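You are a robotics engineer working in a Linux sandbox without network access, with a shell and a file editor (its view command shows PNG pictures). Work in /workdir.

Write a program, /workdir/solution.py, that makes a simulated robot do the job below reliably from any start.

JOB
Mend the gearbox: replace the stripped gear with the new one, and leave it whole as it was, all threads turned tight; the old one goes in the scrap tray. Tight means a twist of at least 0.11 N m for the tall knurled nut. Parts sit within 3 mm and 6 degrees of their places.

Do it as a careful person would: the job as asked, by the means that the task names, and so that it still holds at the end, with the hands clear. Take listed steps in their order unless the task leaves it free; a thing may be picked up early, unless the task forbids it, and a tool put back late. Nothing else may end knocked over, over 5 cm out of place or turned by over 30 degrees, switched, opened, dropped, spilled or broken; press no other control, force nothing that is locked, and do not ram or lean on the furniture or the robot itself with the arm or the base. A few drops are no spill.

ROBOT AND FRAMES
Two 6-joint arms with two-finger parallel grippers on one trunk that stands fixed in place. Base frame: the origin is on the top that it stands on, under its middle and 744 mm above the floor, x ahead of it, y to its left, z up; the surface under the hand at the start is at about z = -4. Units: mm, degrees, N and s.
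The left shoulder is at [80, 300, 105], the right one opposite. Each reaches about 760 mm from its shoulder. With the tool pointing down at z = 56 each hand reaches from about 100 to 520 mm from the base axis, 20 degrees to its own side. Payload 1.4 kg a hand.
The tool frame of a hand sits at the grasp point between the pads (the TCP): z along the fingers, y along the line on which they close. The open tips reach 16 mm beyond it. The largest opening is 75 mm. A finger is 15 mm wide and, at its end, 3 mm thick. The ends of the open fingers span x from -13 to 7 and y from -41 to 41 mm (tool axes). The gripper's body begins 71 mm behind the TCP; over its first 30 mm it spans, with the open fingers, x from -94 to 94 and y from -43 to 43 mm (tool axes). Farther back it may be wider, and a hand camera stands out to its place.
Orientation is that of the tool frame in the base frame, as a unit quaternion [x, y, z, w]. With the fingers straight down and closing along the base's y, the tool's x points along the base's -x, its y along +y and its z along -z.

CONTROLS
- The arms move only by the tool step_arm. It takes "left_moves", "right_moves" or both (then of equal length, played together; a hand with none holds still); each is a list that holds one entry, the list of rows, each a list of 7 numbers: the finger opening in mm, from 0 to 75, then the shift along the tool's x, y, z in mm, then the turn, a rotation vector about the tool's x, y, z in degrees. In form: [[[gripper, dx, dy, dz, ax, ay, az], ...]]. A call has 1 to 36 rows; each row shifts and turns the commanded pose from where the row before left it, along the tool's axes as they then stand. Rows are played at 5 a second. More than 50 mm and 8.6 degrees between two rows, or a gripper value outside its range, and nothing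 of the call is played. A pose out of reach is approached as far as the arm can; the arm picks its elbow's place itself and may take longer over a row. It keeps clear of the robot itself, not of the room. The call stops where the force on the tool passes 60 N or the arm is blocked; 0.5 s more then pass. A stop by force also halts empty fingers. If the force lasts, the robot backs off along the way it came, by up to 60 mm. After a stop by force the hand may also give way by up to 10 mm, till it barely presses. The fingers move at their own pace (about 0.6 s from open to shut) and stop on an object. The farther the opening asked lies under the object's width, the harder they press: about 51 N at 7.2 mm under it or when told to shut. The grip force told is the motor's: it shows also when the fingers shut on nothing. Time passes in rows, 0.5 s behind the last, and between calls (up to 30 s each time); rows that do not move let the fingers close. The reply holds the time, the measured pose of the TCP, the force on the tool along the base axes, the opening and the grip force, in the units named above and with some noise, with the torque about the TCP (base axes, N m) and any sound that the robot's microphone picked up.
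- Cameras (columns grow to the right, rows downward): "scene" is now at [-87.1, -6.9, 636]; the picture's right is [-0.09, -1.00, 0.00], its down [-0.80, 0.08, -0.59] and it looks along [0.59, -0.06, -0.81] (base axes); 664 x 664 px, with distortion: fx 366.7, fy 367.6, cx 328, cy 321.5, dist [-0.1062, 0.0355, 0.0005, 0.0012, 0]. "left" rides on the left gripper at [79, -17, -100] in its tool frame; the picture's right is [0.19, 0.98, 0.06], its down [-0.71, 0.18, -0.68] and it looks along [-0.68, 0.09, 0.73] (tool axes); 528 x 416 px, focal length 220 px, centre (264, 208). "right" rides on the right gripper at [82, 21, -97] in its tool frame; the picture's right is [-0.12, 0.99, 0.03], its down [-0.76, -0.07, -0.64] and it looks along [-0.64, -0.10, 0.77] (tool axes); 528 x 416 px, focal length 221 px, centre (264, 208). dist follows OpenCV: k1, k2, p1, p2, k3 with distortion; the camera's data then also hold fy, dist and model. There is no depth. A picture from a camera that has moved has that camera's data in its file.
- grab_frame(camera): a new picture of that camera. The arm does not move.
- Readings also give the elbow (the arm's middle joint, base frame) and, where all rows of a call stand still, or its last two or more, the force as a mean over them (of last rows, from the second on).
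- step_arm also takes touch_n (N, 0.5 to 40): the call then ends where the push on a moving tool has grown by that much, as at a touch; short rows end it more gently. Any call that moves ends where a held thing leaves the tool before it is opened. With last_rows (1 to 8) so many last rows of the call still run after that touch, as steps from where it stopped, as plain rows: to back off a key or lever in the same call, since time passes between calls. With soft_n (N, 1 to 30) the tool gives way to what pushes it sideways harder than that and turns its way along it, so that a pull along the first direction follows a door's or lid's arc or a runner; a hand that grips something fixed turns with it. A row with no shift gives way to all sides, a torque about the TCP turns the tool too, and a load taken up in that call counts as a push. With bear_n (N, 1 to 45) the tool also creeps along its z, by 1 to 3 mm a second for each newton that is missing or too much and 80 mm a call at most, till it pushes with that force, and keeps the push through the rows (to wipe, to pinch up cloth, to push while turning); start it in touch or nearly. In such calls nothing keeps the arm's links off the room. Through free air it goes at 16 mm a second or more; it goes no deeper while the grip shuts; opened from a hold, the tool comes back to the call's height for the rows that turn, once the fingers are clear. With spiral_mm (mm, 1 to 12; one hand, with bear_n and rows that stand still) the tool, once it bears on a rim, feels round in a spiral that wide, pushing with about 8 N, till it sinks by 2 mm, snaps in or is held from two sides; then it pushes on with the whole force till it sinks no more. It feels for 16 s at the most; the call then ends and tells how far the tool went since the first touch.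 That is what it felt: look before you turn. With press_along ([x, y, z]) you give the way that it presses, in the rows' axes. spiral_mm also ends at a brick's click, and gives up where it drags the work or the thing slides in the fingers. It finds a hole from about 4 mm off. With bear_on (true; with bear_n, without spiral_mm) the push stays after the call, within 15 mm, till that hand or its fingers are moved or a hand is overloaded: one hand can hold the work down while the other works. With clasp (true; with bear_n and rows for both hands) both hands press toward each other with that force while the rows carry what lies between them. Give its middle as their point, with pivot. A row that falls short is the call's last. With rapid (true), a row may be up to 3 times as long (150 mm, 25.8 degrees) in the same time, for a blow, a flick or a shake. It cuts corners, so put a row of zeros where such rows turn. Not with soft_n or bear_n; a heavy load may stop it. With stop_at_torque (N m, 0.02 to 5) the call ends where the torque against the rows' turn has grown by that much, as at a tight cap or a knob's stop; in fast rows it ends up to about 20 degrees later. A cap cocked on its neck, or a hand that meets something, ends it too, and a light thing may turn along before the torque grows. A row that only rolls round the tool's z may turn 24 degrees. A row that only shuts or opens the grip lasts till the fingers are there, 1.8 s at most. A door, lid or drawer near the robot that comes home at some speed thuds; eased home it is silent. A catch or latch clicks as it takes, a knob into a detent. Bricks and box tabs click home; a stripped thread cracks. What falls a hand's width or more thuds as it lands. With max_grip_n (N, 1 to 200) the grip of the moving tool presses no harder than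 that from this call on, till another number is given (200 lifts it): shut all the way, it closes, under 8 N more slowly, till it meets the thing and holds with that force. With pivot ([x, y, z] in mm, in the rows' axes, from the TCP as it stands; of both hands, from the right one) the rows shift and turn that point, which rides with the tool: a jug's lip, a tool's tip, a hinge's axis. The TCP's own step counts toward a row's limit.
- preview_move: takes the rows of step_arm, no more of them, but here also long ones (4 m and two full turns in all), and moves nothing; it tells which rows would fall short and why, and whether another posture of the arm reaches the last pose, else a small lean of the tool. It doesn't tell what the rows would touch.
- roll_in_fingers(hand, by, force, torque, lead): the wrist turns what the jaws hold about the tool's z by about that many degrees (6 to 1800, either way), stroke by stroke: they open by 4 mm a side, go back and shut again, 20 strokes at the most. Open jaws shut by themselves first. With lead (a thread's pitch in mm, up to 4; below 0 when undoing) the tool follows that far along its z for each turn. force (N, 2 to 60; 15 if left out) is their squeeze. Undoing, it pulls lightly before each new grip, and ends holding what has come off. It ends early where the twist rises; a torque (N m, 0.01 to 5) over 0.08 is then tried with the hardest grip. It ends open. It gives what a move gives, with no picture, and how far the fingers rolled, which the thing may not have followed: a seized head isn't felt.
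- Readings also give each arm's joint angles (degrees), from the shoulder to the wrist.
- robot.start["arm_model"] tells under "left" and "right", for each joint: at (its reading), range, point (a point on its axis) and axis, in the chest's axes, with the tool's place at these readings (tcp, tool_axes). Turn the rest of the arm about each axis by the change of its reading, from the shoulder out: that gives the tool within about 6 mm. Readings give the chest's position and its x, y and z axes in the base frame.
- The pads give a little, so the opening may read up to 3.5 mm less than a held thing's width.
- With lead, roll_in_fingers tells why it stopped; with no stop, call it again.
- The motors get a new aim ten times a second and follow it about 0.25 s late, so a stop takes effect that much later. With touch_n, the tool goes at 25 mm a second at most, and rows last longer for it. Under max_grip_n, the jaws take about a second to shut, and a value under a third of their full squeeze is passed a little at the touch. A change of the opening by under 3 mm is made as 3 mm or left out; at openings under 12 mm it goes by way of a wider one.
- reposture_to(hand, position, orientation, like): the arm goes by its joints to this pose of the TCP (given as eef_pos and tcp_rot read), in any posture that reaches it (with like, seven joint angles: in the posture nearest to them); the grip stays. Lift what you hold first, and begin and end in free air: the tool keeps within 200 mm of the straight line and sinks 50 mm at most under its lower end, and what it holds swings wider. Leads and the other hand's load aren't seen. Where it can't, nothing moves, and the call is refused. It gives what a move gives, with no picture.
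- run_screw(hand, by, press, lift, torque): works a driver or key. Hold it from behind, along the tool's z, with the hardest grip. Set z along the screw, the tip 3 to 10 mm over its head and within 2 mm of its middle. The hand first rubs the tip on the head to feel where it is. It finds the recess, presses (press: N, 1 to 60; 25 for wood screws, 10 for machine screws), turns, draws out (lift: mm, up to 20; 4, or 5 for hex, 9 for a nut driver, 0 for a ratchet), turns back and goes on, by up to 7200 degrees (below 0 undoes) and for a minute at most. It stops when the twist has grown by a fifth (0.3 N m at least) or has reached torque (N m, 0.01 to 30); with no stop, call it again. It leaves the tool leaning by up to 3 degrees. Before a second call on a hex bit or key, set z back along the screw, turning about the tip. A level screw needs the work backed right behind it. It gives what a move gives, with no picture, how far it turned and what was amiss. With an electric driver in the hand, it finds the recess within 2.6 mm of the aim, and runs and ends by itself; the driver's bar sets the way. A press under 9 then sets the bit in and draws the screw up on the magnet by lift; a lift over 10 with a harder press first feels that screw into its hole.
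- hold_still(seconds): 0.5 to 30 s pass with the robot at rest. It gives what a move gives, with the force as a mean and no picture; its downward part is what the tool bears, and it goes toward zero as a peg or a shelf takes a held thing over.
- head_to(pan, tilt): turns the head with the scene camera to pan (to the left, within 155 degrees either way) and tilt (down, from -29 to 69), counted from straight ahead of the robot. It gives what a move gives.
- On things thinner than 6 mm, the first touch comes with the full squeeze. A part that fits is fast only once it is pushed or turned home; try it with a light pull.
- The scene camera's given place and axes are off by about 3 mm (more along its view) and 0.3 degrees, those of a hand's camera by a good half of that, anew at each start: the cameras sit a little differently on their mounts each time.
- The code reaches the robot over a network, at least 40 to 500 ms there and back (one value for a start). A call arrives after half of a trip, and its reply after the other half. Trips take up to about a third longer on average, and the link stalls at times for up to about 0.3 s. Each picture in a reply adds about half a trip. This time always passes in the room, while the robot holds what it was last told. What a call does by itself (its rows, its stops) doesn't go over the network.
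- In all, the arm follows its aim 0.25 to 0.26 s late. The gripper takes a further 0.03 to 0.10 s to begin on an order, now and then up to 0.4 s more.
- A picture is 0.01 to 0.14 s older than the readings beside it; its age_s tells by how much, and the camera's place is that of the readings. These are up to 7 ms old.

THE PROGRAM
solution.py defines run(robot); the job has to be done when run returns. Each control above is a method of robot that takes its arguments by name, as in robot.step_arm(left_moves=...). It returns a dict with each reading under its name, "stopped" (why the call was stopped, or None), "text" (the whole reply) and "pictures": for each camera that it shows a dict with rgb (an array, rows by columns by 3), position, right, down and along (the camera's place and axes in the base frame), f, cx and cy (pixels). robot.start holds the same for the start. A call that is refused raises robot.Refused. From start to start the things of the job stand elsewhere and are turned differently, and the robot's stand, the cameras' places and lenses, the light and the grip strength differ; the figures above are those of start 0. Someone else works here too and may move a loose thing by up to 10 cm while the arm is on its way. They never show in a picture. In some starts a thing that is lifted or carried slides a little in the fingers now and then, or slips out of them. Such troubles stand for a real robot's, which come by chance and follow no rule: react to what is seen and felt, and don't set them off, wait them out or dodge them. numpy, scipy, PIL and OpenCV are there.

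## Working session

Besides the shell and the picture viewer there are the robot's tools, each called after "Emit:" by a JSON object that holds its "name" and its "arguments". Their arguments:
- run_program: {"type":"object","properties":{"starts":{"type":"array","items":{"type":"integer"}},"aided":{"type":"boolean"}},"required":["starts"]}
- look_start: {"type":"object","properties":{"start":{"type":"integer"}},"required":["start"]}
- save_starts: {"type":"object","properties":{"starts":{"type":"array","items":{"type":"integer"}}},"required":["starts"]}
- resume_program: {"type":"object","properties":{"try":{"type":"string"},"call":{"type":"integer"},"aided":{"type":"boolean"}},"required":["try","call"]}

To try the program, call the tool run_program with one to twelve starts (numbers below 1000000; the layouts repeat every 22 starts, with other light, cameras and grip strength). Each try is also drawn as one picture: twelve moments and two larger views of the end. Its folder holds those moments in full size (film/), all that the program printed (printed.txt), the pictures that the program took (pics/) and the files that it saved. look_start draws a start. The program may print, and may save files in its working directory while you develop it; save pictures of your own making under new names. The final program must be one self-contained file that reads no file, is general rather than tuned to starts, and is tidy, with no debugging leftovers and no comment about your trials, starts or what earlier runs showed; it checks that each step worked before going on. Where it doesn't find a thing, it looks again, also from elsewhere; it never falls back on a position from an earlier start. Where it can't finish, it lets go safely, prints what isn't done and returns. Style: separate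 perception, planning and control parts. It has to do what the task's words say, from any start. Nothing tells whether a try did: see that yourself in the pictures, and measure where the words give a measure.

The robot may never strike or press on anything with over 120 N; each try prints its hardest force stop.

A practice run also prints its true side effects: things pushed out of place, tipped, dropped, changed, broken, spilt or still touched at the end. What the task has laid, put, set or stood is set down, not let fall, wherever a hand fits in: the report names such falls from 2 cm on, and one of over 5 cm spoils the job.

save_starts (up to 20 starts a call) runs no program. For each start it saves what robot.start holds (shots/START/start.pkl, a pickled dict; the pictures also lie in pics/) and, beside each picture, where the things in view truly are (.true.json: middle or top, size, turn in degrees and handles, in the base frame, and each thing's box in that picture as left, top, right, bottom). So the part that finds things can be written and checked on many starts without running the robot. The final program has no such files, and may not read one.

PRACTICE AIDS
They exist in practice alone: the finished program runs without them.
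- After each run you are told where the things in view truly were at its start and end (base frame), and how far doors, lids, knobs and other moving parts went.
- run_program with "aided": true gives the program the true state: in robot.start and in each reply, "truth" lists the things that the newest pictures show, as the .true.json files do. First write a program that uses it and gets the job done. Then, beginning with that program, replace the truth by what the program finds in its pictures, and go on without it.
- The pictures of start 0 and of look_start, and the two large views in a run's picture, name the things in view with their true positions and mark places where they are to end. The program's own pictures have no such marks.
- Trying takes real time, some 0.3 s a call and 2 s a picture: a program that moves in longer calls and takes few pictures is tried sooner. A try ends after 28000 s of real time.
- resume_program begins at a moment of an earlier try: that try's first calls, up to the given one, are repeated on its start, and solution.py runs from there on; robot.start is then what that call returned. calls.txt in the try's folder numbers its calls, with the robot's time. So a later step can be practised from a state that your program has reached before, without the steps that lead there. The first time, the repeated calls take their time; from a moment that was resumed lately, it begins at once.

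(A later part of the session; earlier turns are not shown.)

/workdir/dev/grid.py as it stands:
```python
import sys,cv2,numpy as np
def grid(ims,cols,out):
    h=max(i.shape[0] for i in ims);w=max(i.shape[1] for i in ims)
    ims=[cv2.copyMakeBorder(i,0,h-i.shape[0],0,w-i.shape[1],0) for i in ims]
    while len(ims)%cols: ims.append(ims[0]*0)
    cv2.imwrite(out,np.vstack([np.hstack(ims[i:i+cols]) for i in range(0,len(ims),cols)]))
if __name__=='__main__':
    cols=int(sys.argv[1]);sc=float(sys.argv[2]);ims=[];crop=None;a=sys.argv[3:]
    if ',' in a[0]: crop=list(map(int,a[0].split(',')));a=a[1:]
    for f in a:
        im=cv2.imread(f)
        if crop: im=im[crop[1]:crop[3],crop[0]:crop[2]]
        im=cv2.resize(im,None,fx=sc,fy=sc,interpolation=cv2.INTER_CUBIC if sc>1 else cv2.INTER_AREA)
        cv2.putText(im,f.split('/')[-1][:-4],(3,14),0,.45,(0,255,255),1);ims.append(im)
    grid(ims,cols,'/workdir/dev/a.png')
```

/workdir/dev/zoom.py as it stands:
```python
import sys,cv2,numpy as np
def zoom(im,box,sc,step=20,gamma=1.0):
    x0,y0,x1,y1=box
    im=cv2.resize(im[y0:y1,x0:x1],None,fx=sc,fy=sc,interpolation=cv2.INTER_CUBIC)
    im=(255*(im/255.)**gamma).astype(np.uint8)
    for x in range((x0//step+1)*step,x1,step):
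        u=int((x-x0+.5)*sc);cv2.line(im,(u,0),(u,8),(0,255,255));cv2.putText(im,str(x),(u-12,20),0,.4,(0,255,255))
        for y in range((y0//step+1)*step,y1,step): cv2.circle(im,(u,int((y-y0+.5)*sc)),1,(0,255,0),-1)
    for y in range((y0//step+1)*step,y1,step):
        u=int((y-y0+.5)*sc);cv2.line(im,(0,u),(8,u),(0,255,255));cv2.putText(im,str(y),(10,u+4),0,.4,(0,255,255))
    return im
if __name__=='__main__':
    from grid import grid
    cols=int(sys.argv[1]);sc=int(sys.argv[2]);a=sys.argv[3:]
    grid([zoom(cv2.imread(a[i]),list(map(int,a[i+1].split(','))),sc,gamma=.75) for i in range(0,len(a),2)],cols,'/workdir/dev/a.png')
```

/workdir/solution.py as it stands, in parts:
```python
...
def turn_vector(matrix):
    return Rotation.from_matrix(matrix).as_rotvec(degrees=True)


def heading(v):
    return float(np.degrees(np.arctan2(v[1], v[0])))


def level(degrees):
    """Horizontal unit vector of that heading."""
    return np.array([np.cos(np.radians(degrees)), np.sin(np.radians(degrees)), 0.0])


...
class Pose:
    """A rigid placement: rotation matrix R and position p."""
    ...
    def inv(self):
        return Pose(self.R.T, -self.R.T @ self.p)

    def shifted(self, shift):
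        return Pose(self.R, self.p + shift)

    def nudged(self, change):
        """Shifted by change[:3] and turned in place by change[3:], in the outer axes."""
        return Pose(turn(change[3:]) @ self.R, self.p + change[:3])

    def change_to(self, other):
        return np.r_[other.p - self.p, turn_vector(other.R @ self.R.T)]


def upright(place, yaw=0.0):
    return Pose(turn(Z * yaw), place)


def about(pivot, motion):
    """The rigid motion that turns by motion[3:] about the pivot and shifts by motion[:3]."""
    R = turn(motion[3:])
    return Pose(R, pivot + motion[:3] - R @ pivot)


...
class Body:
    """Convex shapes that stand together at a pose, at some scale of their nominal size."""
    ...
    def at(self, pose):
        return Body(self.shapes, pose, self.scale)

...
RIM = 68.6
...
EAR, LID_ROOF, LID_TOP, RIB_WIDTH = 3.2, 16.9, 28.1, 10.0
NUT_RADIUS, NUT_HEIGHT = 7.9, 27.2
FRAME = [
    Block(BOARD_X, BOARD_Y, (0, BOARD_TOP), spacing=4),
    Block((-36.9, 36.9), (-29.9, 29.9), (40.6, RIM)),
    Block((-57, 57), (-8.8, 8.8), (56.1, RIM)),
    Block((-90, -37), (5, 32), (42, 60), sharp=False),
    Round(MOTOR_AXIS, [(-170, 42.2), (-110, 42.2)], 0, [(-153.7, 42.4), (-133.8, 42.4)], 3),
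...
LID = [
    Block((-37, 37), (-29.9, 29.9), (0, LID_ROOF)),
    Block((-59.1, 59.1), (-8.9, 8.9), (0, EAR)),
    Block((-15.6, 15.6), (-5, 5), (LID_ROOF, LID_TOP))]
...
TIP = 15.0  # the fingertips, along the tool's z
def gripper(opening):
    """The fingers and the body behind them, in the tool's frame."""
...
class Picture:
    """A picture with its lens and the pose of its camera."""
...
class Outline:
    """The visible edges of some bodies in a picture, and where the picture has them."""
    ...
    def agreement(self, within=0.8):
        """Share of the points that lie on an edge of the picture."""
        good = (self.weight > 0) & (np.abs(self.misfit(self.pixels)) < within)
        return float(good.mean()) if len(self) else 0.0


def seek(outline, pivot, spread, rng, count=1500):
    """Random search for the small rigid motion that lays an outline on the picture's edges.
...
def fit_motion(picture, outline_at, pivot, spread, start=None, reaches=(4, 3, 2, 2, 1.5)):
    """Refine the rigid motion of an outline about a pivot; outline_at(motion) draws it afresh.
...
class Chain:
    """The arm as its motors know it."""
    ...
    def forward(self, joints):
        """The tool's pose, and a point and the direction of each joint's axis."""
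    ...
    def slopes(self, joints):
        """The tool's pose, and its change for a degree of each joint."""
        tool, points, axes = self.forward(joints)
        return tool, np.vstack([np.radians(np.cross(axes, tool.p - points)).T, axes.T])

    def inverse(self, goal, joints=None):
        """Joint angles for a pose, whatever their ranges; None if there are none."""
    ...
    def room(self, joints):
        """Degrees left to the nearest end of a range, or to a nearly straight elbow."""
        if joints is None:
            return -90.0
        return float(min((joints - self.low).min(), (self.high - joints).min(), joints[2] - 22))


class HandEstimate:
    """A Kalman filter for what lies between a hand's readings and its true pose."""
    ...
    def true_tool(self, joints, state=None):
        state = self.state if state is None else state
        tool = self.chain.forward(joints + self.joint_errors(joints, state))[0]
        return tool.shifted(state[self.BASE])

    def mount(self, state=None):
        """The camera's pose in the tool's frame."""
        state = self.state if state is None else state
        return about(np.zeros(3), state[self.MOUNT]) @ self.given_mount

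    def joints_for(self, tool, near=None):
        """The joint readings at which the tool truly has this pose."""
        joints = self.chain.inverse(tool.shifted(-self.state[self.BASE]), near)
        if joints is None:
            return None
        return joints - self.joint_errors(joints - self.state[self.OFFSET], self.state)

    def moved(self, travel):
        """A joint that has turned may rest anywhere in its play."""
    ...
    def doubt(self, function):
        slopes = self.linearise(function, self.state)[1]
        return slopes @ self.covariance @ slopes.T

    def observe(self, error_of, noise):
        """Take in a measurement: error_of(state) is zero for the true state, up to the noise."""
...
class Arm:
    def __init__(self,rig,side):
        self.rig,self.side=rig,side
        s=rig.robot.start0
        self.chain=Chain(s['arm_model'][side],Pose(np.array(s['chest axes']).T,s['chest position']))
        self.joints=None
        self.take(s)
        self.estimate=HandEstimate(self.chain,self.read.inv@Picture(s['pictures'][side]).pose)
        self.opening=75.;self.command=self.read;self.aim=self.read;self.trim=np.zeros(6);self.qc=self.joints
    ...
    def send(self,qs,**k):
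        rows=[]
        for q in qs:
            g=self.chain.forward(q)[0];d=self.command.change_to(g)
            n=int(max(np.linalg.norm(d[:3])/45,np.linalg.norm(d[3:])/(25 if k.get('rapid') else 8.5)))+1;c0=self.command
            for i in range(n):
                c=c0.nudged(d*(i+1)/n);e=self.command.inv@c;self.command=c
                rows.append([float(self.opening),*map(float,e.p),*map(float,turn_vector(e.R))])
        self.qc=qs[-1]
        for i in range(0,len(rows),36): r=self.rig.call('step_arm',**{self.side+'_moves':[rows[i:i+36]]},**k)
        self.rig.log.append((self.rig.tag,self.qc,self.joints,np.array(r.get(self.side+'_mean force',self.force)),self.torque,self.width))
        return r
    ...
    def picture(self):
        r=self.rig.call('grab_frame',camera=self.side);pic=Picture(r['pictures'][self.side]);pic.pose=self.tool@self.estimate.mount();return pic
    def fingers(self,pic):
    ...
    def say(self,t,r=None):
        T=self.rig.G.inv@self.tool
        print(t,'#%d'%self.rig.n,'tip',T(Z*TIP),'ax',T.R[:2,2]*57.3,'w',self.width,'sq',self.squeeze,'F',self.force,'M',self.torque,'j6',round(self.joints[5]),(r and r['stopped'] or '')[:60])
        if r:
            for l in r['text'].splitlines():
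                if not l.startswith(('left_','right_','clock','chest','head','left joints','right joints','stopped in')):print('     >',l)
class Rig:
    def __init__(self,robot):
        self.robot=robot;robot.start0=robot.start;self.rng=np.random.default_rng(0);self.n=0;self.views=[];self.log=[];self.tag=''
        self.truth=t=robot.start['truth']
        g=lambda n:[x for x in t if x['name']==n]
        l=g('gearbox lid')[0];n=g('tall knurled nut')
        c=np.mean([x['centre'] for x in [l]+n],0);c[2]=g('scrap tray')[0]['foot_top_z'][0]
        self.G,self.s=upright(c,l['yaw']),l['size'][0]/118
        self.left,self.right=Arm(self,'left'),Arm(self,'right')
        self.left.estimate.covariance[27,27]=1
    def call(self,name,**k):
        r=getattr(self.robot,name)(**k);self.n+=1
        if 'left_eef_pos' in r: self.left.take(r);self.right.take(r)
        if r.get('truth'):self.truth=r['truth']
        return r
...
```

```bash
cd /workdir && cat > src/70_arm.py <<'E'
# =====================================================================================
# Control: one arm
# =====================================================================================


class Trouble(Exception):
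    """A step did not work out."""


class Arm:
    """Moves a hand by its true poses, through soft joints that stick."""

    STIFFNESS = np.array([70, 65, 70, 10, 9, 10.0])  # N m a radian
    STICKING = np.array([0.17, 0.22, 0.15, 0.14, 0.2, 0.24])  # degrees

    def __init__(self, link, side, start):
        self.link, self.side = link, side
        chest = Pose(np.array(start["chest axes"]).T, start["chest position"])
        self.chain = Chain(start["arm_model"][side], chest)
        self.estimate = HandEstimate(self.chain, None)
        self.joints = self.chain.rest
        self.take(start)
        self.estimate.given_mount = self.read.inv @ Picture(start["pictures"][side]).pose
        self.command, self.rests = self.read, 0
        self.target, self.lead = self.joints, np.zeros(6)
        self.opening = 75.0

    def take(self, reply):
        def reading(name):
            return reply[f"{self.side}_{name}"]
        self.read = Pose(Rotation.from_quat(reading("tcp_rot")).as_matrix(), reading("eef_pos"))
        coarse = np.array(reading("joint angles"), float)[Chain.USED]
        joints = self.chain.inverse(self.read, coarse)
        joints = coarse if joints is None else (joints + coarse) / 2
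        self.estimate.moved(joints - self.joints)
        self.joints = joints
        self.width, self.squeeze = reading("width"), reading("finger_force")
        self.force, self.torque = np.array(reading("ft_force")), np.array(reading("wrist_torque"))

    @property
    def tool(self):
        return self.estimate.true_tool(self.joints)

    @property
    def aim(self):
        return self.estimate.true_tool(self.target)

    def _play(self, commands, **options):
        """Play a row for each commanded pose, or several where it lies far off."""
        rows = []
        for command in commands:
            start, change = self.command, self.command.change_to(command)
            count = int(max(np.linalg.norm(change[:3]) / 48, np.linalg.norm(change[3:]) / 25)) + 1
            for index in range(count):
                pose = start.nudged(change * (index + 1) / count)
                step, self.command = self.command.inv @ pose, pose
                rows.append([float(v) for v in (self.opening, *step.p, *turn_vector(step.R))])
        for first in range(0, len(rows), 36):
            part = rows[first:first + 36]
            quick = {"rapid": True} if max(np.linalg.norm(r[4:]) for r in part) > 8.5 else {}
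            reply = self.link.call("step_arm", **{f"{self.side}_moves": [part]}, **quick, **options)
            if reply["stopped"]:
                self.command, self.target, self.rests = self.read, self.joints, 0
                return False
        return True

    def follow(self, path, push=0.0, free=True):
        """Go through these joint angles, pressing down with push (N; one for each, or for all).

        In free air, where the hand comes to rest shows where its command truly lies."""
        commands, before = [], self.joints
        for joints, force in zip(path, np.broadcast_to(push, len(path))):
            self.lead = np.clip(self.lead + 4 * (joints - before), -self.STICKING, self.STICKING)
            levers = np.degrees(self.chain.slopes(joints)[1][2]) / 1000
            aimed = joints + self.lead - np.degrees(levers * force / self.STIFFNESS)
            aimed = np.clip(aimed, self.chain.low + 0.6, self.chain.high - 0.6)
            commands.append(self.chain.forward(aimed)[0])
            before = joints
        self.target = before
        if not self._play(commands):
            return False
        if free:
            self.rests += 1
            miss = self.chain.forward(self.target)[0].change_to(self.read)
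            self.command = self.command.nudged(miss * max(1 / self.rests, 0.3))
        return True

    def path_through(self, poses):
        path = [self.target]
        for pose in poses:
            path.append(self.estimate.joints_for(pose, path[-1]))
            if self.chain.room(path[-1]) < -3:
                raise Trouble(f"the {self.side} hand doesn't reach where it has to go")
        return path[1:]

    def move(self, goal, step=8.0, **how):
        """Go straight to a pose, by rows of that many mm."""
        start = self.aim
        change = start.change_to(goal)
        count = int(max(np.linalg.norm(change[:3]) / step, np.linalg.norm(change[3:]) / 8)) + 1
        poses = [start.nudged(change * (index + 1) / count) for index in range(count)]
        return self.follow(self.path_through(poses), **how)

    def settle(self, goal, within=0.45, tries=8):
        """Come to rest closely on a pose in free air."""
        for _ in range(tries):
            miss = self.tool.change_to(goal)
            if np.linalg.norm(miss * [1, 1, 0.5, 0.4, 0.4, 0.3]) < within:
                break
            self.move(goal)

    def grip(self, opening, force=200):
        self.opening = float(opening)
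        self._play([self.command] * 2, max_grip_n=force)
E
cat > dev/exp_base.py <<'E'
import pickle,time,builtins
_f=open('log.txt','w')
def print(*a): builtins.print(*a,file=_f,flush=True)
np.set_printoptions(precision=2,suppress=True,linewidth=200)
class XArm(Arm):
    def picture(self):
        r=self.link.call('grab_frame',camera=self.side);pic=Picture(r['pictures'][self.side]);pic.pose=self.tool@self.estimate.mount();return pic
    def fingers(self,pic):
        e=self.estimate;M=e.mount();old=pic.pose;pic.pose=M;b=Body(gripper(self.width));f=lambda m:Outline(pic,[b.at(m)])
        sp=np.diag([2,2,2,.05,.05,.05])
        m,o,c=fit_motion(pic,f,np.zeros(3),sp*2,seek(f(Pose()),np.zeros(3),sp,self.link.rng,600))
        seen=M.inv@about(np.zeros(3),m)
        e.observe(lambda s:Pose().change_to(e.mount(s)@seen),c+np.diag([.2,.2,.2,9,9,9])**2)
        pic.pose=self.tool@e.mount()
    def look(self,lid,fingers=False,screens=()):
        pic=self.picture();rig=self.link;e=self.estimate
        if fingers:self.fingers(pic)
        T=self.tool;s0=rig.s*(1+e.state[e.SIZE]/100);M=e.mount();bs=[Body(FRAME,rig.G,s0)]+([Body(LID,rig.G.shifted(Z*RIM*s0),s0)] if lid else [])
        def seen(st):
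            C=e.true_tool(self.joints,st)@e.mount(st)
            return Pose(C.R,rig.G.p+(C.p-rig.G.p)*s0/(rig.s*(1+st[e.SIZE]/100)))@M.inv
        sp=np.linalg.cholesky(e.doubt(lambda st:T.change_to(seen(st)))+np.diag([1,1,1,.3,.3,.3])**2)
        sc=[Body(gripper(self.width),T),*screens]
        f=lambda m:Outline(pic,[b.at(m@b.pose) for b in bs],sc)
        if len(f(Pose()))>60:
            m,o,c=fit_motion(pic,f,T.p,sp*4,seek(f(Pose()),T.p,sp,rig.rng))
            Tm=about(T.p,m).inv@T
            if o.agreement()>.5: e.observe(lambda st:Tm.change_to(seen(st)),c*2+np.diag([.12]*3+[.06]*3)**2)
            print('  look',rig.n,len(o),round(o.agreement(),2),m,'size',round(e.state[e.SIZE],2))
        pic.pose=self.tool@e.mount()
        rig.views.append(dict(rgb=pic.rgb,f=pic.focal[0],cam=(pic.pose.R,pic.pose.p),tool=(self.tool.R,self.tool.p),w=self.width,G=(rig.G.R,rig.G.p),s=self.scale,n=rig.n,truth=rig.truth,tag=rig.tag))
        return pic
    @property
    def scale(self): return self.link.s*(1+self.estimate.state[27]/100)
    def settle(self,goal,**k):
        n=self.link.n;super().settle(goal,**k);print('  settled',self.link.n-n,self.tool.change_to(goal))
    def eased(self,pose,near=None):
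        for _ in range(12):
            q=self.estimate.joints_for(pose,near)
            over=10 if q is None else q[3]-85
            if over<.2:return q
            pose=pose.nudged(np.r_[0,0,0,np.cross(level(heading(pose.p-self.chain.points[0])),Z)*over*.6])
        return q
    def go(self,goal):
        q=self.eased(goal);n=int(np.abs((q-self.target)/[5,5,5,6,6,14]).max())+1
        return self.follow(list(np.linspace(self.target,q,n+1)[1:])+[q])
    def say(self,t):
        T=self.link.G.inv@self.tool
        print(t,'#%d'%self.link.n,'tip',T(Z*TIP),'ax',T.R[:2,2]*57.3,'w',self.width,'sq',self.squeeze,'F',self.force,'M',self.torque,'j6',round(self.joints[5]))
class Rig:
    def __init__(self,robot):
        self.robot=robot;self.rng=np.random.default_rng(0);self.n=0;self.views=[];self.log=[];self.tag=''
        self.truth=t=robot.start['truth']
        g=lambda n:[x for x in t if x['name']==n]
        l=g('gearbox lid')[0];n=g('tall knurled nut')
        c=np.mean([x['centre'] for x in [l]+n],0);c[2]=g('scrap tray')[0]['foot_top_z'][0]
        self.G,self.s=upright(c,l['yaw']),l['size'][0]/118
        self.left,self.right=XArm(self,'left',robot.start),XArm(self,'right',robot.start)
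        self.left.estimate.covariance[27,27]=1
    def call(self,name,**k):
        r=getattr(self.robot,name)(**k);self.n+=1
        if 'left_eef_pos' in r: self.left.take(r);self.right.take(r)
        if r.get('truth'):self.truth=r['truth']
        if r['stopped']:print('   STOP',self.n,r['stopped'])
        if name=='step_arm':
            for l in r['text'].splitlines():
                if not l.startswith(('left_','right_','clock','chest','head','left joints','right joints','stopped in')):print('     >',self.n,l[:200])
        return r
    def tell(self,name='nut'):
        c=[x for x in self.truth if name in x['name'] and 'centre' in x]
        if c:
            x=min(c,key=lambda x:np.linalg.norm(self.left.tool.p-x['centre']));print('      T',x['name'][-8:],self.G.inv(x['centre']).round(1),x['yaw'],x['tilt'])
def down(az):
    x=level(az);return np.c_[x,np.cross(-Z,x),-Z]
def unscrew(a,x):
    rig=a.link;G=rig.G;s=a.scale;top=G(np.array([x,0,RIM+EAR+NUT_HEIGHT])*s)
    home=heading(a.chain.points[0]-top);a.opening=26
    a.go(Pose(down(home-115),top+Z*(TIP+20)));a.look(1)
    a.settle(Pose(down(home-115),top+Z*(TIP+5)));rig.tell()
    p=top+Z*(TIP-8)
    for k in range(14):
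        a.settle(Pose(down(home-115),p),within=.8);a.grip(0,35);z0=a.tool.p[2]
        n=16;sh=np.linspace(0,1,n+1)
        a.follow(a.path_through([Pose(down(home-115+230*t),p+Z*.5*t) for t in np.r_[0,sh,1]]),push=-7,free=False)
        a.say('stroke %d rise %.1f'%(k,a.tool.p[2]-z0));rig.tell()
        if a.tool.p[2]-z0>5:break
        p=p+Z*.5
        a.follow([a.target],free=False);a.grip(26)
        a.follow(a.path_through([Pose(down(home+115-230*t),p) for t in sh[1:]]))
    a.target=a.joints;a.move(Pose(a.aim.R,top+Z*(TIP+22)),step=4);a.say('off');a.look(1);rig.tell()
def park(a,spot,below,az):
    rig=a.link
    a.go(Pose(down(az),spot+Z*(140)));a.move(Pose(down(az),spot+Z*(below+8)),step=25)
    a.settle(Pose(down(az),spot+Z*(below+5)),within=1)
    for d in(2,0,-2,-4,-6):
        a.move(Pose(down(az),spot+Z*(below+d)),step=1,free=False);a.say('down %d'%d)
    a.target=a.joints;a.follow([a.target],free=False);a.grip(a.width+14);a.say('let go');rig.tell()
    a.move(a.aim.shifted(Z*30),step=5);rig.tag='parked';a.look(0);rig.tell();a.move(Pose(down(az),spot+Z*140),step=25)
E
cat > dev/exp2.py <<'E'
def run(robot):
  rig=Rig(robot)
  try:
    a=rig.left;G=rig.G;yaw=heading(G.R@X)
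    a.fingers(Picture(robot.start['pictures']['left']))
    a.move(a.aim.shifted([-20,0,35]))
    home=heading(a.chain.points[0]-G.p)
    for az,off in((60,[-20,-30,150]),(-50,[20,-10,145]),(0,[30,0,140])):
        a.go(Pose(down(home+az),G(off)));a.look(1,True)
    for x,spot in((48,[-60,-110,0]),(-48,[-130,-110,0])):
        unscrew(a,x);sp=G(spot)
        park(a,sp,TIP-8+NUT_HEIGHT*a.scale,yaw+180)
    s=a.scale;a.opening=30;az=yaw+180
    top=G(Z*(RIM+LID_TOP)*s)
    a.go(Pose(down(az),top+Z*(TIP+15)));a.look(1)
    a.settle(Pose(down(az),top+Z*(TIP-8)));a.grip(0,35);a.say('lid');rig.tag='lid';a.look(1)
    for i in range(6):
        a.move(a.aim.shifted(Z*6),step=2,free=False);a.say('lift');rig.tell('lid')
    a.look(0);rig.tell('lid')
    sp=G([30,-110,0]);park(a,sp,TIP-8+LID_TOP*s,az);rig.tell('lid')
    a.opening=75;rig.tag='open'
    rig.call('grab_frame',camera='scene');print(rig.truth)
    for az in(-110,-60,0,60,110):
      for off in([-20,0,130],[0,0,100]):
        R=down(home+az);a.go(Pose(R,G(off)-R@X*(45 if off[2]<110 else 20)));a.look(0,True)
    print(rig.truth)
  finally: pickle.dump(rig.views,open('views.pkl','wb'))
E
cat src/[0-8]*.py dev/exp_base.py dev/exp2.py > solution.py
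python3 - <<'E'
import json,numpy as np
for i in range(22):
    t={x['name']:x for x in json.load(open(f'/workdir/shots/{i}/pics/000_scene.true.json'))['things']}
    f=lambda n:(t[n]['centre'][:2],t[n]['yaw']) if n in t else None
    print(i,'lid',f('gearbox lid'),'gear',f('new gear'),t.get('new gear',{}).get('tilt'),'tray',f('scrap tray'),'leaf',f('gearbox leaflet'),[ (k,v['centre'][:2]) for k,v in t.items() if k not in('gearbox lid','new gear','scrap tray','gearbox leaflet','scrap','tall knurled nut')])
E
```

```text
0 lid ([326.0, 124.0], -96.0) gear ([262.0, -15.0], 78.0) 0 tray ([388.0, -29.0], 103.0) leaf ([614.0, 94.0], -86.0) []
1 lid ([325.0, 55.0], -91.0) gear ([214.0, -42.0], 79.0) 0 tray ([380.0, -131.0], -148.0) leaf ([586.0, 149.0], -93.0) []
2 lid ([228.0, 48.0], -85.0) gear ([136.0, -21.0], -174.0) 0 tray ([335.0, -157.0], -85.0) leaf ([513.0, 88.0], -92.0) []
3 lid ([301.0, 47.0], -83.0) gear ([88.0, -98.0], -69.0) 0 tray ([388.0, -82.0], -11.0) leaf ([526.0, 232.0], -87.0) []
4 lid ([289.0, 142.0], -87.0) gear ([217.0, 112.0], 177.0) 0 tray ([369.0, 4.0], -163.0) leaf ([589.0, 135.0], -88.0) []
5 lid ([274.0, 107.0], -91.0) gear ([225.0, 32.0], 131.0) 0 tray ([359.0, -94.0], -88.0) leaf ([567.0, 239.0], -95.0) []
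6 lid ([321.0, 46.0], -87.0) gear ([240.0, -34.0], 72.0) 0 tray ([427.0, -179.0], -93.0) leaf ([577.0, 192.0], -91.0) []
7 lid ([269.0, 116.0], -91.0) gear ([367.0, 88.0], 80.0) 0 tray ([369.0, -94.0], -91.0) leaf ([557.0, 73.0], -98.0) []
8 lid ([255.0, 15.0], -94.0) gear ([172.0, -117.0], -82.0) 0 tray ([290.0, -179.0], 18.0) leaf ([522.0, -49.0], -103.0) []
9 lid ([310.0, 70.0], -96.0) gear ([225.0, -4.0], 69.0) 0 tray ([339.0, -98.0], 87.0) leaf ([567.0, 15.0], -92.0) []
10 lid ([252.0, 134.0], -85.0) gear ([17.0, 136.0], 69.0) 0 tray ([326.0, -26.0], -100.0) leaf ([575.0, 90.0], -87.0) []
11 lid ([332.0, 87.0], -94.0) gear ([209.0, 88.0], 0.0) 0 tray ([330.0, -128.0], -133.0) leaf ([604.0, -26.0], -88.0) []
12 lid ([321.0, 111.0], -89.0) gear ([155.0, -85.0], -167.0) 0 tray ([418.0, -108.0], -88.0) leaf ([601.0, 163.0], -84.0) []
13 lid ([295.0, 27.0], -87.0) gear ([134.0, 24.0], -22.0) 0 tray ([379.0, -154.0], -70.0) leaf ([612.0, -4.0], -84.0) []
14 lid ([212.0, 54.0], -96.0) gear ([103.0, -8.0], 141.0) 0 tray ([271.0, -84.0], 92.0) leaf ([458.0, -70.0], -98.0) []
15 lid ([232.0, 113.0], -85.0) gear ([167.0, -6.0], -28.0) 0 tray ([305.0, -20.0], -82.0) leaf ([507.0, 102.0], -93.0) []
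16 lid ([267.0, 126.0], -85.0) gear ([180.0, 75.0], -126.0) 0 tray ([272.0, -48.0], -98.0) leaf ([537.0, 199.0], -93.0) []
17 lid ([304.0, 128.0], -84.0) gear ([172.0, -29.0], 65.0) 0 tray ([387.0, -30.0], 65.0) leaf ([602.0, 166.0], -91.0) []
18 lid ([300.0, 90.0], -93.0) gear ([187.0, 34.0], -142.0) 0 tray ([286.0, -58.0], -94.0) leaf ([545.0, 36.0], -108.0) []
19 lid ([251.0, 45.0], -129.0) gear ([265.0, 194.0], 51.0) 0 tray ([108.0, -126.0], 82.0) leaf ([491.0, -81.0], -138.0) []
20 lid ([314.0, 29.0], -84.0) gear ([414.0, 143.0], -37.0) 0 tray ([434.0, -152.0], -70.0) leaf ([619.0, 103.0], -79.0) []
21 lid ([280.0, 121.0], -91.0) gear ([230.0, -135.0], -112.0) 0 tray ([318.0, -15.0], 102.0) leaf ([518.0, 52.0], -82.0) []
```

Emit:
{"name": "run_program", "arguments": {"starts": [0], "aided": true}}

```text
start 0: the program ran to its end; ended at 343 s after 214 calls; force stops 0; side effects: none; picture: runs/009_start0/film.png
truly, at the start (base frame, mm): new gear middle [262.0, -15.0, 7.0], turned 78.0 degrees; gearbox lid middle [326.0, 124.0, 75.0], turned -96.0 degrees; tall knurled nut middle [332.0, 169.0, 78.0], turned -96.0 degrees; tall knurled nut middle [321.0, 79.0, 78.0], turned -96.0 degrees; scrap top [388.0, -29.0, 0.0], turned 103.0 degrees; scrap tray middle [388.0, -29.0, 9.0], turned 103.0 degrees; gearbox leaflet middle [614.0, 94.0, 124.0], turned -86.0 degrees
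truly, at the end (base frame, mm): new gear middle [262.0, -15.0, 7.0], turned 78.0 degrees; gearbox lid middle [214.0, 108.0, 10.0], turned -97.0 degrees; tall knurled nut middle [233.0, 266.0, 9.0], turned -11.0 degrees; tall knurled nut middle [219.0, 178.0, 3.0], turned -9.0 degrees; stripped gear middle [325.0, 134.0, 62.0], turned -96.0 degrees; scrap top [388.0, -29.0, 0.0], turned 103.0 degrees; scrap tray middle [388.0, -29.0, 9.0], turned 103.0 degrees; gearbox leaflet middle [614.0, 94.0, 124.0], turned -86.0 degrees
```

```bash
cd /workdir && cut -c1-170 runs/009_start0/log.txt; ls runs/009_start0/pics | grep png | tr '\n' ' '; tail -1 runs/009_start0/log.txt
```

```text
  look 3 641 0.89 [ 1.92  3.64 -1.13 -1.67  5.46  3.83] size 0.1
  look 5 477 0.83 [-3.13  0.45  1.14  0.49  0.36  0.16] size -0.5
  look 7 503 0.89 [ 1.16  1.32  0.81 -0.18 -0.02  0.2 ] size -0.93
  look 9 370 0.85 [-0.3   0.76 -0.02 -0.29  0.02 -0.18] size -0.91
  settled 6 [-0.21 -0.18  0.37  0.2  -0.09  0.04]
      T rled nut [45.3 -0.6 82. ] -96.0 0
  settled 5 [ 0.28  0.03 -0.19 -0.08  0.2  -0.02]
stroke 0 rise 1.3 #22 tip [46.86  0.46 86.95] ax [0.5  0.18] w 13.9 sq 30.7 F [-2.2  2.1 -7.2] M [-0.05 -0.07 -0.04] j6 109
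      T rled nut [45.3 -0.6 83. ] 133.0 0
  settled 1 [ 0.15 -0.35  0.52  0.05  0.08 -0.12]
stroke 1 rise 1.6 #28 tip [44.99  0.36 86.65] ax [0.09 0.07] w 13.6 sq 30.8 F [ 1.1 -0.2 -7.9] M [ 0.12  0.05 -0.06] j6 109
      T rled nut [45.3 -0.6 83. ] 0.0 0
  settled 3 [-0.39 -0.34  0.66  0.06 -0.1   0.2 ]
stroke 2 rise 1.5 #36 tip [45.86  0.26 87.12] ax [0.21 0.05] w 13.6 sq 30.8 F [ 1.9  1.6 -5.1] M [-0.03  0.01 -0.07] j6 109
      T rled nut [45.3 -0.6 84. ] -127.0 0
  settled 5 [-0.02  0.5   0.05 -0.16  0.09  0.03]
stroke 3 rise 2.0 #46 tip [46.58  0.32 88.48] ax [0.63 0.1 ] w 13.9 sq 30.7 F [ 1.1 -0.2 -6.4] M [ 0.09  0.09 -0.04] j6 109
      T rled nut [45.3 -0.6 84. ] 102.0 0
  settled 3 [ 0.16 -0.23 -0.23  0.11 -0.07 -0.13]
stroke 4 rise 1.8 #54 tip [45.31  0.35 88.31] ax [0.18 0.01] w 13.4 sq 31.3 F [ 2.2 -1.6 -5.3] M [ 0.01  0.03 -0.06] j6 109
      T rled nut [45.3 -0.6 85. ] -30.0 0
  settled 0 [ 0.43 -0.22  1.18 -0.04 -0.24 -0.01]
stroke 5 rise 1.4 #59 tip [45.81  0.27 88.1 ] ax [0.14 0.05] w 13.7 sq 30.8 F [ 3.4 -1.4 -6.6] M [ 0.13  0.12 -0.03] j6 109
      T rled nut [45.3 -0.6 85. ] -159.0 0
  settled 1 [ 0.14 -0.19 -0.14 -0.08  0.07  0.09]
stroke 6 rise 1.9 #65 tip [45.78  0.44 89.97] ax [0.2  0.32] w 13.9 sq 31.2 F [ 6.6 -1.6 -7.1] M [ 0.08  0.06 -0.06] j6 109
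      T rled nut [45.3 -0.6 86. ] 71.0 0
  settled 0 [-0.4  -0.11  0.36 -0.19 -0.07  0.04]
stroke 7 rise 1.1 #70 tip [45.52  0.3  89.84] ax [0.18 0.2 ] w 13.4 sq 31.9 F [ 2.9  0.5 -5.3] M [ 0.06  0.05 -0.01] j6 109
      T rled nut [45.3 -0.6 86. ] -60.0 0
  settled 0 [ 0.05 -0.1   0.34 -0.02 -0.15  0.14]
stroke 8 rise 20.0 #75 tip [ 54.65   1.77 108.97] ax [3.57 1.79] w 13.7 sq 31.8 F [ 0.2  0.1 -0.2] M [-0.02 -0.02  0.01] j6 109
      T rled nut [ 56.1   1.5 106. ] 171.0 3
off #76 tip [ 45.3    1.1  114.49] ax [3.49 1.9 ] w 13.7 sq 31.3 F [ 1.  -1.3 -0.3] M [-0.02  0.   -0.02] j6 107
  look 77 289 0.87 [ 1.1   1.1   0.31 -0.44  0.07  0.2 ] size -1.04
      T rled nut [ 48.3  -0.3 111. ] 170.0 3
   STOP 79 stopped in row 4 (left hand): the held thing left the tool; the commanded pose is now the measured one
  settled 1 [ 0.23  0.67  0.5  -0.18  0.03  0.29]
down 2 #81 tip [ -60.92 -110.25   19.04] ax [ 0.11 -0.29] w 0.0 sq 0.0 F [-1.9  0.  -1.4] M [ 0.03 -0.07  0.02] j6 -54
down 0 #82 tip [ -60.46 -110.     18.05] ax [-0.01  0.08] w 0.0 sq 0.0 F [-0.2  0.7 -0.4] M [ 0.04  0.01 -0.02] j6 -53
down -2 #83 tip [ -60.92 -110.49   15.68] ax [-0.01  0.08] w 0.0 sq 0.1 F [-0.7  1.4 -0.2] M [ 0.02  0.03 -0.03] j6 -53
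down -4 #84 tip [ -60.17 -111.     12.73] ax [ 0.09 -0.14] w 0.0 sq 0.0 F [-1.   1.7 -0.3] M [-0.01  0.05 -0.02] j6 -54
down -6 #85 tip [ -61.01 -110.05   11.93] ax [-0.08  0.07] w 0.0 sq 0.1 F [-0.7  0.5  1.7] M [ 0.03  0.04 -0.03] j6 -53
let go #87 tip [ -61.67 -110.3    11.28] ax [-0.16  0.13] w 14.0 sq 0.0 F [-0.1 -0.5  0.3] M [ 0.    0.04 -0.02] j6 -53
      T rled nut [ -42.5 -112.4    7. ] -9.0 90
  look 89 219 0.81 [ 0.84 -0.6  -1.11  0.15  0.39  0.19] size -1.12
      T rled nut [ -42.5 -112.4    7. ] -9.0 90
  look 92 393 0.73 [ 0.76  0.55 -0.15  0.16  0.14 -0.11] size -0.94
  settled 8 [-0.44  0.67  0.14  0.25  0.08  0.19]
      T rled nut [-45.3   0.9  82. ] -96.0 0
  settled 1 [-0.22  0.27 -1.17  0.13  0.24  0.03]
stroke 0 rise 1.3 #103 tip [-44.83  -0.25  84.52] ax [ 0.13 -0.18] w 13.4 sq 32.1 F [ 1.5 -0.8 -7.4] M [ 0.08 -0.04 -0.03] j6 108
      T rled nut [-45.3   0.9  83. ] 133.0 0
  settled 2 [ 0.44  0.26  0.19 -0.04 -0.11 -0.01]
stroke 1 rise 1.5 #110 tip [-46.32  -0.34  86.44] ax [-0.17 -0.12] w 13.9 sq 30.9 F [ 1.8  2.6 -4.9] M [ 0.01 -0.05 -0.06] j6 108
      T rled nut [-45.3   0.9  83. ] 4.0 0
  settled 1 [-0.31 -0.66 -0.15 -0.11  0.16 -0.14]
stroke 2 rise 1.5 #116 tip [-43.82  -0.07  87.57] ax [ 0.23 -0.17] w 13.9 sq 31.2 F [ 1.1  0.4 -5.4] M [ 0.06 -0.04 -0.03] j6 108
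      T rled nut [-45.3   0.9  84. ] -128.0 0
  settled 0 [-0.44  0.54  0.18  0.03 -0.05  0.37]
stroke 3 rise 1.4 #121 tip [-45.75  -0.28  87.43] ax [-0.16 -0.11] w 13.4 sq 32.4 F [ 2.1  0.2 -7.2] M [ 0.07 -0.02 -0.06] j6 108
      T rled nut [-45.3   0.9  84. ] 103.0 0
  settled 0 [-0.24  0.63  0.05 -0.14  0.19  0.26]
stroke 4 rise 1.3 #126 tip [-45.25  -0.4   87.97] ax [-0.01 -0.08] w 13.9 sq 31.0 F [ 0.3  1.1 -6.4] M [ 0.11 -0.06 -0.07] j6 108
      T rled nut [-45.3   0.9  85. ] -26.0 0
  settled 0 [-0.56  0.01 -0.05  0.09  0.16  0.14]
stroke 5 rise 1.4 #131 tip [-45.19  -0.47  88.49] ax [ 0.06 -0.16] w 13.9 sq 30.6 F [ 0.8  1.  -6.1] M [ 0.06 -0.03 -0.03] j6 108
      T rled nut [-45.3   0.9  85. ] -157.0 0
  settled 2 [ 0.46  0.26  0.93 -0.07 -0.15  0.14]
stroke 6 rise 1.2 #138 tip [-45.67  -0.35  88.96] ax [-0.11  0.29] w 13.4 sq 32.6 F [ 2.3  0.6 -7.1] M [ 0.1   0.06 -0.06] j6 108
      T rled nut [-45.3   0.9  86. ] 73.0 0
  settled 0 [-0.36 -0.56  0.53 -0.02  0.22  0.03]
stroke 7 rise 1.3 #143 tip [-45.3   -0.34  89.05] ax [-0.03  0.02] w 13.9 sq 31.6 F [ 1.4 -0.8 -8.4] M [ 0.09  0.03 -0.07] j6 108
      T rled nut [-45.3   0.9  86. ] -55.0 0
  settled 4 [-0.14  0.4   0.33 -0.01 -0.04 -0.04]
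stroke 8 rise 18.8 #152 tip [-38.41   3.87 107.49] ax [2.65 2.58] w 13.9 sq 31.2 F [ 4.  -1.2  1. ] M [-0.02 -0.04  0.01] j6 108
      T rled nut [-36.7   4.9 104. ] 174.0 4
off #153 tip [-44.73  -0.46 113.69] ax [2.52 2.23] w 13.9 sq 30.6 F [ 0.2  0.1 -0.6] M [-0.03 -0.01  0.  ] j6 107
  look 154 295 0.82 [0.91 0.64 0.19 0.53 0.15 0.1 ] size -0.87
      T rled nut [-41.3   0.4 111. ] 174.0 3
  settled 1 [ 0.23 -0.54 -0.82  0.04  0.07  0.08]
down 2 #158 tip [-130.64 -109.86   19.3 ] ax [0.03 0.07] w 13.9 sq 31.3 F [ 0.2  0.9 -0.6] M [0.03 0.01 0.  ] j6 -71
down 0 #159 tip [-130.26 -109.56   17.58] ax [0.02 0.02] w 13.9 sq 30.3 F [ 0.  -0.1 -0.5] M [ 0.02 -0.02 -0.02] j6 -71
down -2 #160 tip [-130.08 -109.71   16.82] ax [0.02 0.02] w 13.9 sq 31.3 F [ 0.5 -0.5  2.3] M [-0.05  0.01 -0.01] j6 -71
down -4 #161 tip [-130.03 -109.44   16.76] ax [0.04 0.07] w 13.9 sq 31.9 F [ 0.5 -0.2  4.4] M [-0.01  0.01 -0.02] j6 -71
down -6 #162 tip [-130.03 -109.44   16.71] ax [0.04 0.07] w 13.9 sq 31.0 F [0.2 0.2 8.5] M [-0.01 -0.02 -0.07] j6 -71
let go #164 tip [-130.67 -110.01   15.71] ax [-0.22 -0.22] w 27.9 sq 0.0 F [-0.3 -0.1 -0.1] M [ 0.02 -0.01  0.01] j6 -71
      T rled nut [-131.5 -107.7   13. ] -11.0 0
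  look 166 194 0.78 [-0.66  0.31  0.46  0.47 -0.1   0.16] size -0.84
      T rled nut [-131.5 -107.7   13. ] -11.0 0
  look 169 328 0.9 [-0.43 -0.73  0.44  0.25  0.08 -0.14] size -0.86
  settled 2 [ 0.03 -0.04  0.36  0.07  0.06  0.08]
lid #172 tip [-0.6  -0.32 83.56] ax [-0.1   0.13] w 10.4 sq 33.8 F [ 0.8 -1.3  0. ] M [-0.01  0.08  0.  ] j6 -55
  look 173 278 0.87 [-0.46 -0.32 -0.06  0.07 -0.43 -0.12] size -0.88
lift #174 tip [-0.64  0.25 89.08] ax [-0.11 -0.06] w 10.4 sq 34.6 F [-1.1  1.  -0.5] M [ 0.02 -0.01  0.  ] j6 -55
      T rbox lid [ 1.  -0.2 85. ] -96.0 0
lift #175 tip [-0.03 -0.19 92.87] ax [ 0.02 -0.29] w 10.4 sq 34.2 F [-0.8 -0.1 -1.1] M [0.01 0.   0.01] j6 -55
      T rbox lid [ 1.  -0.2 89. ] -97.0 0
lift #176 tip [ -0.29  -0.06 100.43] ax [-0.   -0.07] w 10.4 sq 34.9 F [-0.5  0.1 -0.5] M [ 0.01 -0.01  0.  ] j6 -55
      T rbox lid [ 1.  -0.2 96. ] -96.0 0
lift #177 tip [ -0.3   -0.1  104.36] ax [-0.   -0.07] w 10.4 sq 33.9 F [ 1.6 -0.9 -0.9] M [-0.02 -0.03  0.  ] j6 -55
      T rbox lid [  1.   -0.2 100. ] -96.0 0
lift #178 tip [ -0.11  -0.36 111.7 ] ax [-0.23 -0.09] w 10.4 sq 34.3 F [-0.7  0.7 -0.7] M [-0.04 -0.01 -0.01] j6 -55
      T rbox lid [  1.   -0.2 108. ] -96.0 0
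lift #179 tip [  0.34  -0.62 117.3 ] ax [-0.21 -0.17] w 10.4 sq 33.7 F [-0.8  2.2 -1.8] M [ 0.   -0.06 -0.01] j6 -55
      T rbox lid [  1.   -0.2 109. ] -97.0 1
  look 180 292 0.49 [-0.31  0.17 -0.31 -0.44  0.17 -0.18] size -0.88
      T rbox lid [  1.   -0.2 109. ] -97.0 1
  settled 1 [-0.15  0.42 -0.1  -0.07 -0.13  0.16]
down 2 #184 tip [  30.06 -109.68   23.04] ax [-0.12  0.01] w 10.4 sq 34.0 F [ 1.5 -0.3  2.6] M [ 0.07  0.01 -0.03] j6 -38
down 0 #185 tip [  29.63 -110.4    22.32] ax [-0.2   0.01] w 10.4 sq 33.9 F [ 0.9 -0.7  2.2] M [ 0.04  0.1  -0.02] j6 -38
down -2 #186 tip [  29.49 -109.86   22.1 ] ax [-0.05  0.09] w 10.4 sq 34.7 F [ 0.5 -0.4  7.4] M [-0.08 -0.02 -0.02] j6 -38
down -4 #187 tip [  29.81 -110.29   21.84] ax [-0.08  0.05] w 10.4 sq 34.2 F [ 0.3 -1.7  8.2] M [ 0.   -0.03 -0.06] j6 -38
down -6 #188 tip [  29.09 -109.53   21.8 ] ax [-0.09  0.06] w 10.4 sq 34.0 F [ 0.1 -1.5  9.6] M [-0.09 -0.01  0.01] j6 -38
let go #190 tip [  28.79 -109.56   21.36] ax [-0.17  0.12] w 24.4 sq 0.0 F [-0.1  0.6  0.7] M [0. 0. 0.] j6 -38
      T rled nut [ -42.5 -112.4    7. ] -9.0 90
  look 192 282 0.76 [ 0.25 -0.1  -1.44 -0.64 -0.11 -0.23] size -0.78
      T rled nut [ -42.5 -112.4    7. ] -9.0 90
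      T rbox lid [  27.7 -110.    14. ] -97.0 0
[{'name': 'new gear', 'centre': [262.0, -15.0, 7.0], 'size': [34.0, 34.0, 23.0], 'yaw': 78.0, 'tilt': 0, 'foot_top_z': [-4.0, 19.0]}, {'name': 'gearbox lid', 'centre': [2
  look 196 319 0.71 [ 0.44  1.22 -0.83 -0.44  0.19  0.11] size -0.77
  look 198 241 0.71 [-0.6  -0.31 -0.82 -0.38 -0.1  -0.03] size -0.78
  look 200 321 0.77 [ 0.67  1.07 -0.69 -0.28  0.05  0.09] size -0.77
  look 202 251 0.78 [-0.46 -0.13 -0.42 -0.53  0.02 -0.22] size -0.77
  look 204 537 0.78 [-0.14  0.93  0.53 -0.02 -0.13  0.17] size -0.74
  look 206 368 0.79 [ 0.12 -0.61 -0.49 -0.39 -0.13 -0.21] size -0.71
  look 208 504 0.85 [-0.2   0.75  0.25  0.02 -0.46  0.19] size -0.7
  look 210 376 0.72 [ 0.07 -0.8  -0.07 -0.05 -0.1  -0.06] size -0.68
  look 212 335 0.74 [-0.38 -0.61 -0.21  1.   -0.29 -0.04] size -0.68
  look 214 253 0.75 [ 0.3   0.55 -0.06  0.07 -0.21  0.07] size -0.67
[{'name': 'new gear', 'centre': [262.0, -15.0, 7.0], 'size': [34.0, 34.0, 23.0], 'yaw': 78.0, 'tilt': 0, 'foot_top_z': [-4.0, 19.0]}, {'name': 'gearbox lid', 'centre': [2
000_left.png 000_right.png 000_scene.png 003_left.png 006_left.png 008_left.png 011_left.png 098_left.png 112_left.png 116_left.png 188_left.png 201_left.png 204_left.png 208_left.png 216_left.png 229_left.png 231_scene.png 233_left.png 235_left.png 237_left.png 239_left.png 241_left.png 243_left.png 245_left.png 247_left.png 249_left.png 252_left.png [{'name': 'new gear', 'centre': [262.0, -15.0, 7.0], 'size': [34.0, 34.0, 23.0], 'yaw': 78.0, 'tilt': 0, 'foot_top_z': [-4.0, 19.0]}, {'name': 'gearbox lid', 'centre': [214.0, 108.0, 10.0], 'size': [112.0, 57.0, 28.0], 'yaw': -97.0, 'tilt': 0, 'foot_top_z': [-4.0, 24.0]}, {'name': 'tall knurled nut', 'centre': [233.0, 266.0, 9.0], 'size': [15.0, 15.0, 26.0], 'yaw':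 -11.0, 'tilt': 0, 'foot_top_z': [-4.0, 22.0]}, {'name': 'tall knurled nut', 'centre': [219.0, 178.0, 3.0], 'size': [15.0, 15.0, 26.0], 'yaw': -9.0, 'tilt': 90, 'foot_top_z': [-6.0, 13.0]}, {'name': 'stripped gear', 'centre': [325.0, 134.0, 62.0], 'size': [34.0, 34.0, 23.0], 'yaw': -96.0, 'tilt': 0, 'foot_top_z': [51.0, 74.0]}, {'name': 'scrap', 'top': [388.0, -29.0, 0.0], 'size': [122.0, 89.0], 'yaw': 103.0}, {'name': 'scrap tray', 'centre': [388.0, -29.0, 9.0], 'size': [128.0, 94.0, 26.0], 'yaw': 103.0, 'tilt': 0, 'foot_top_z': [-4.0, 22.0]}, {'name': 'gearbox leaflet', 'centre': [614.0, 94.0, 124.0], 'size': [407.0, 186.0, 257.0], 'yaw': -86.0, 'tilt': 0, 'foot_top_z': [-4.0, 253.0]}]
```

```bash
cd /workdir/runs/009_start0/pics && python3 /workdir/dev/grid.py 3 1.25 098_left.png 112_left.png 208_left.png 235_left.png 243_left.png 252_left.png
```

```text
(no output)
```

View /workdir/dev/a.png

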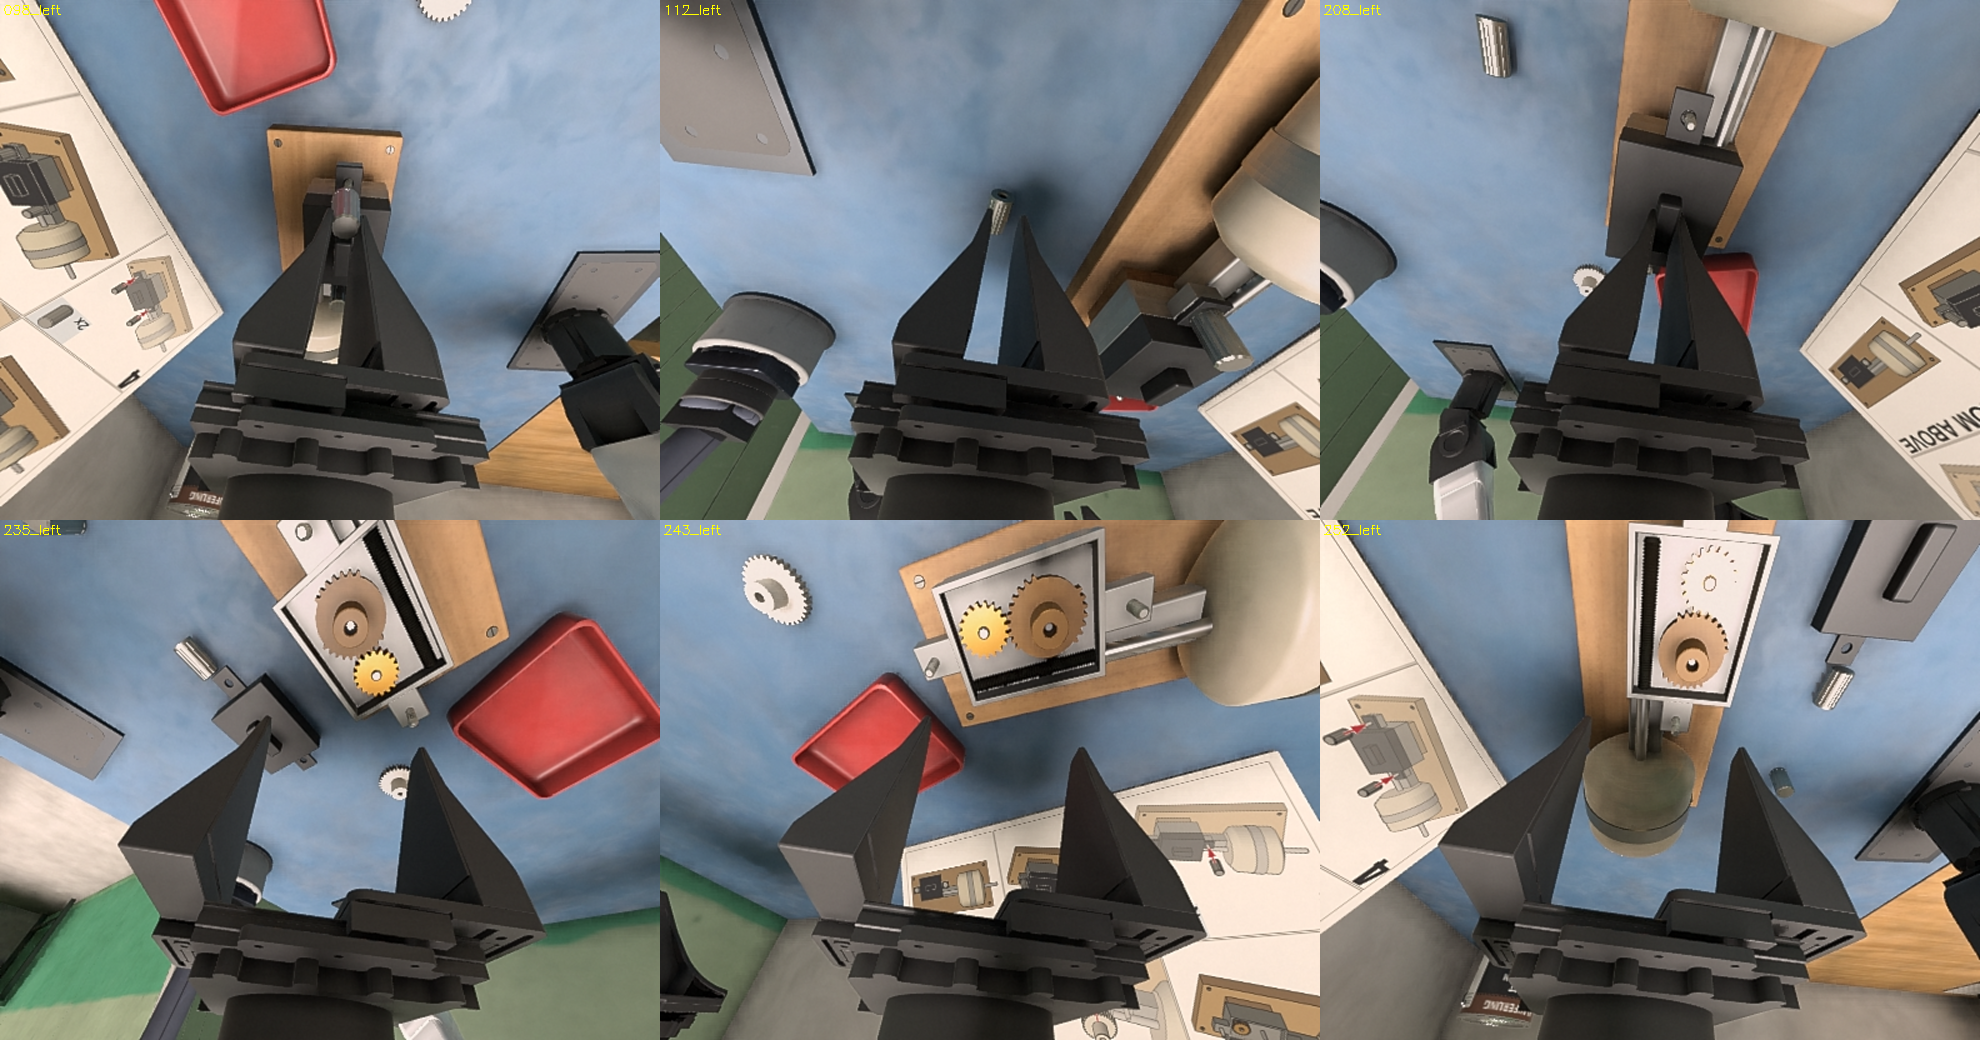

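```bash
cd /workdir/dev && P=../runs/009_start0/pics && python3 zoom.py 2 4 $P/243_left.png 190,0,430,170 $P/235_left.png 130,20,370,190 $P/208_left.png 180,50,420,220 $P/098_left.png 160,90,400,260
```

```text
(no output)
```

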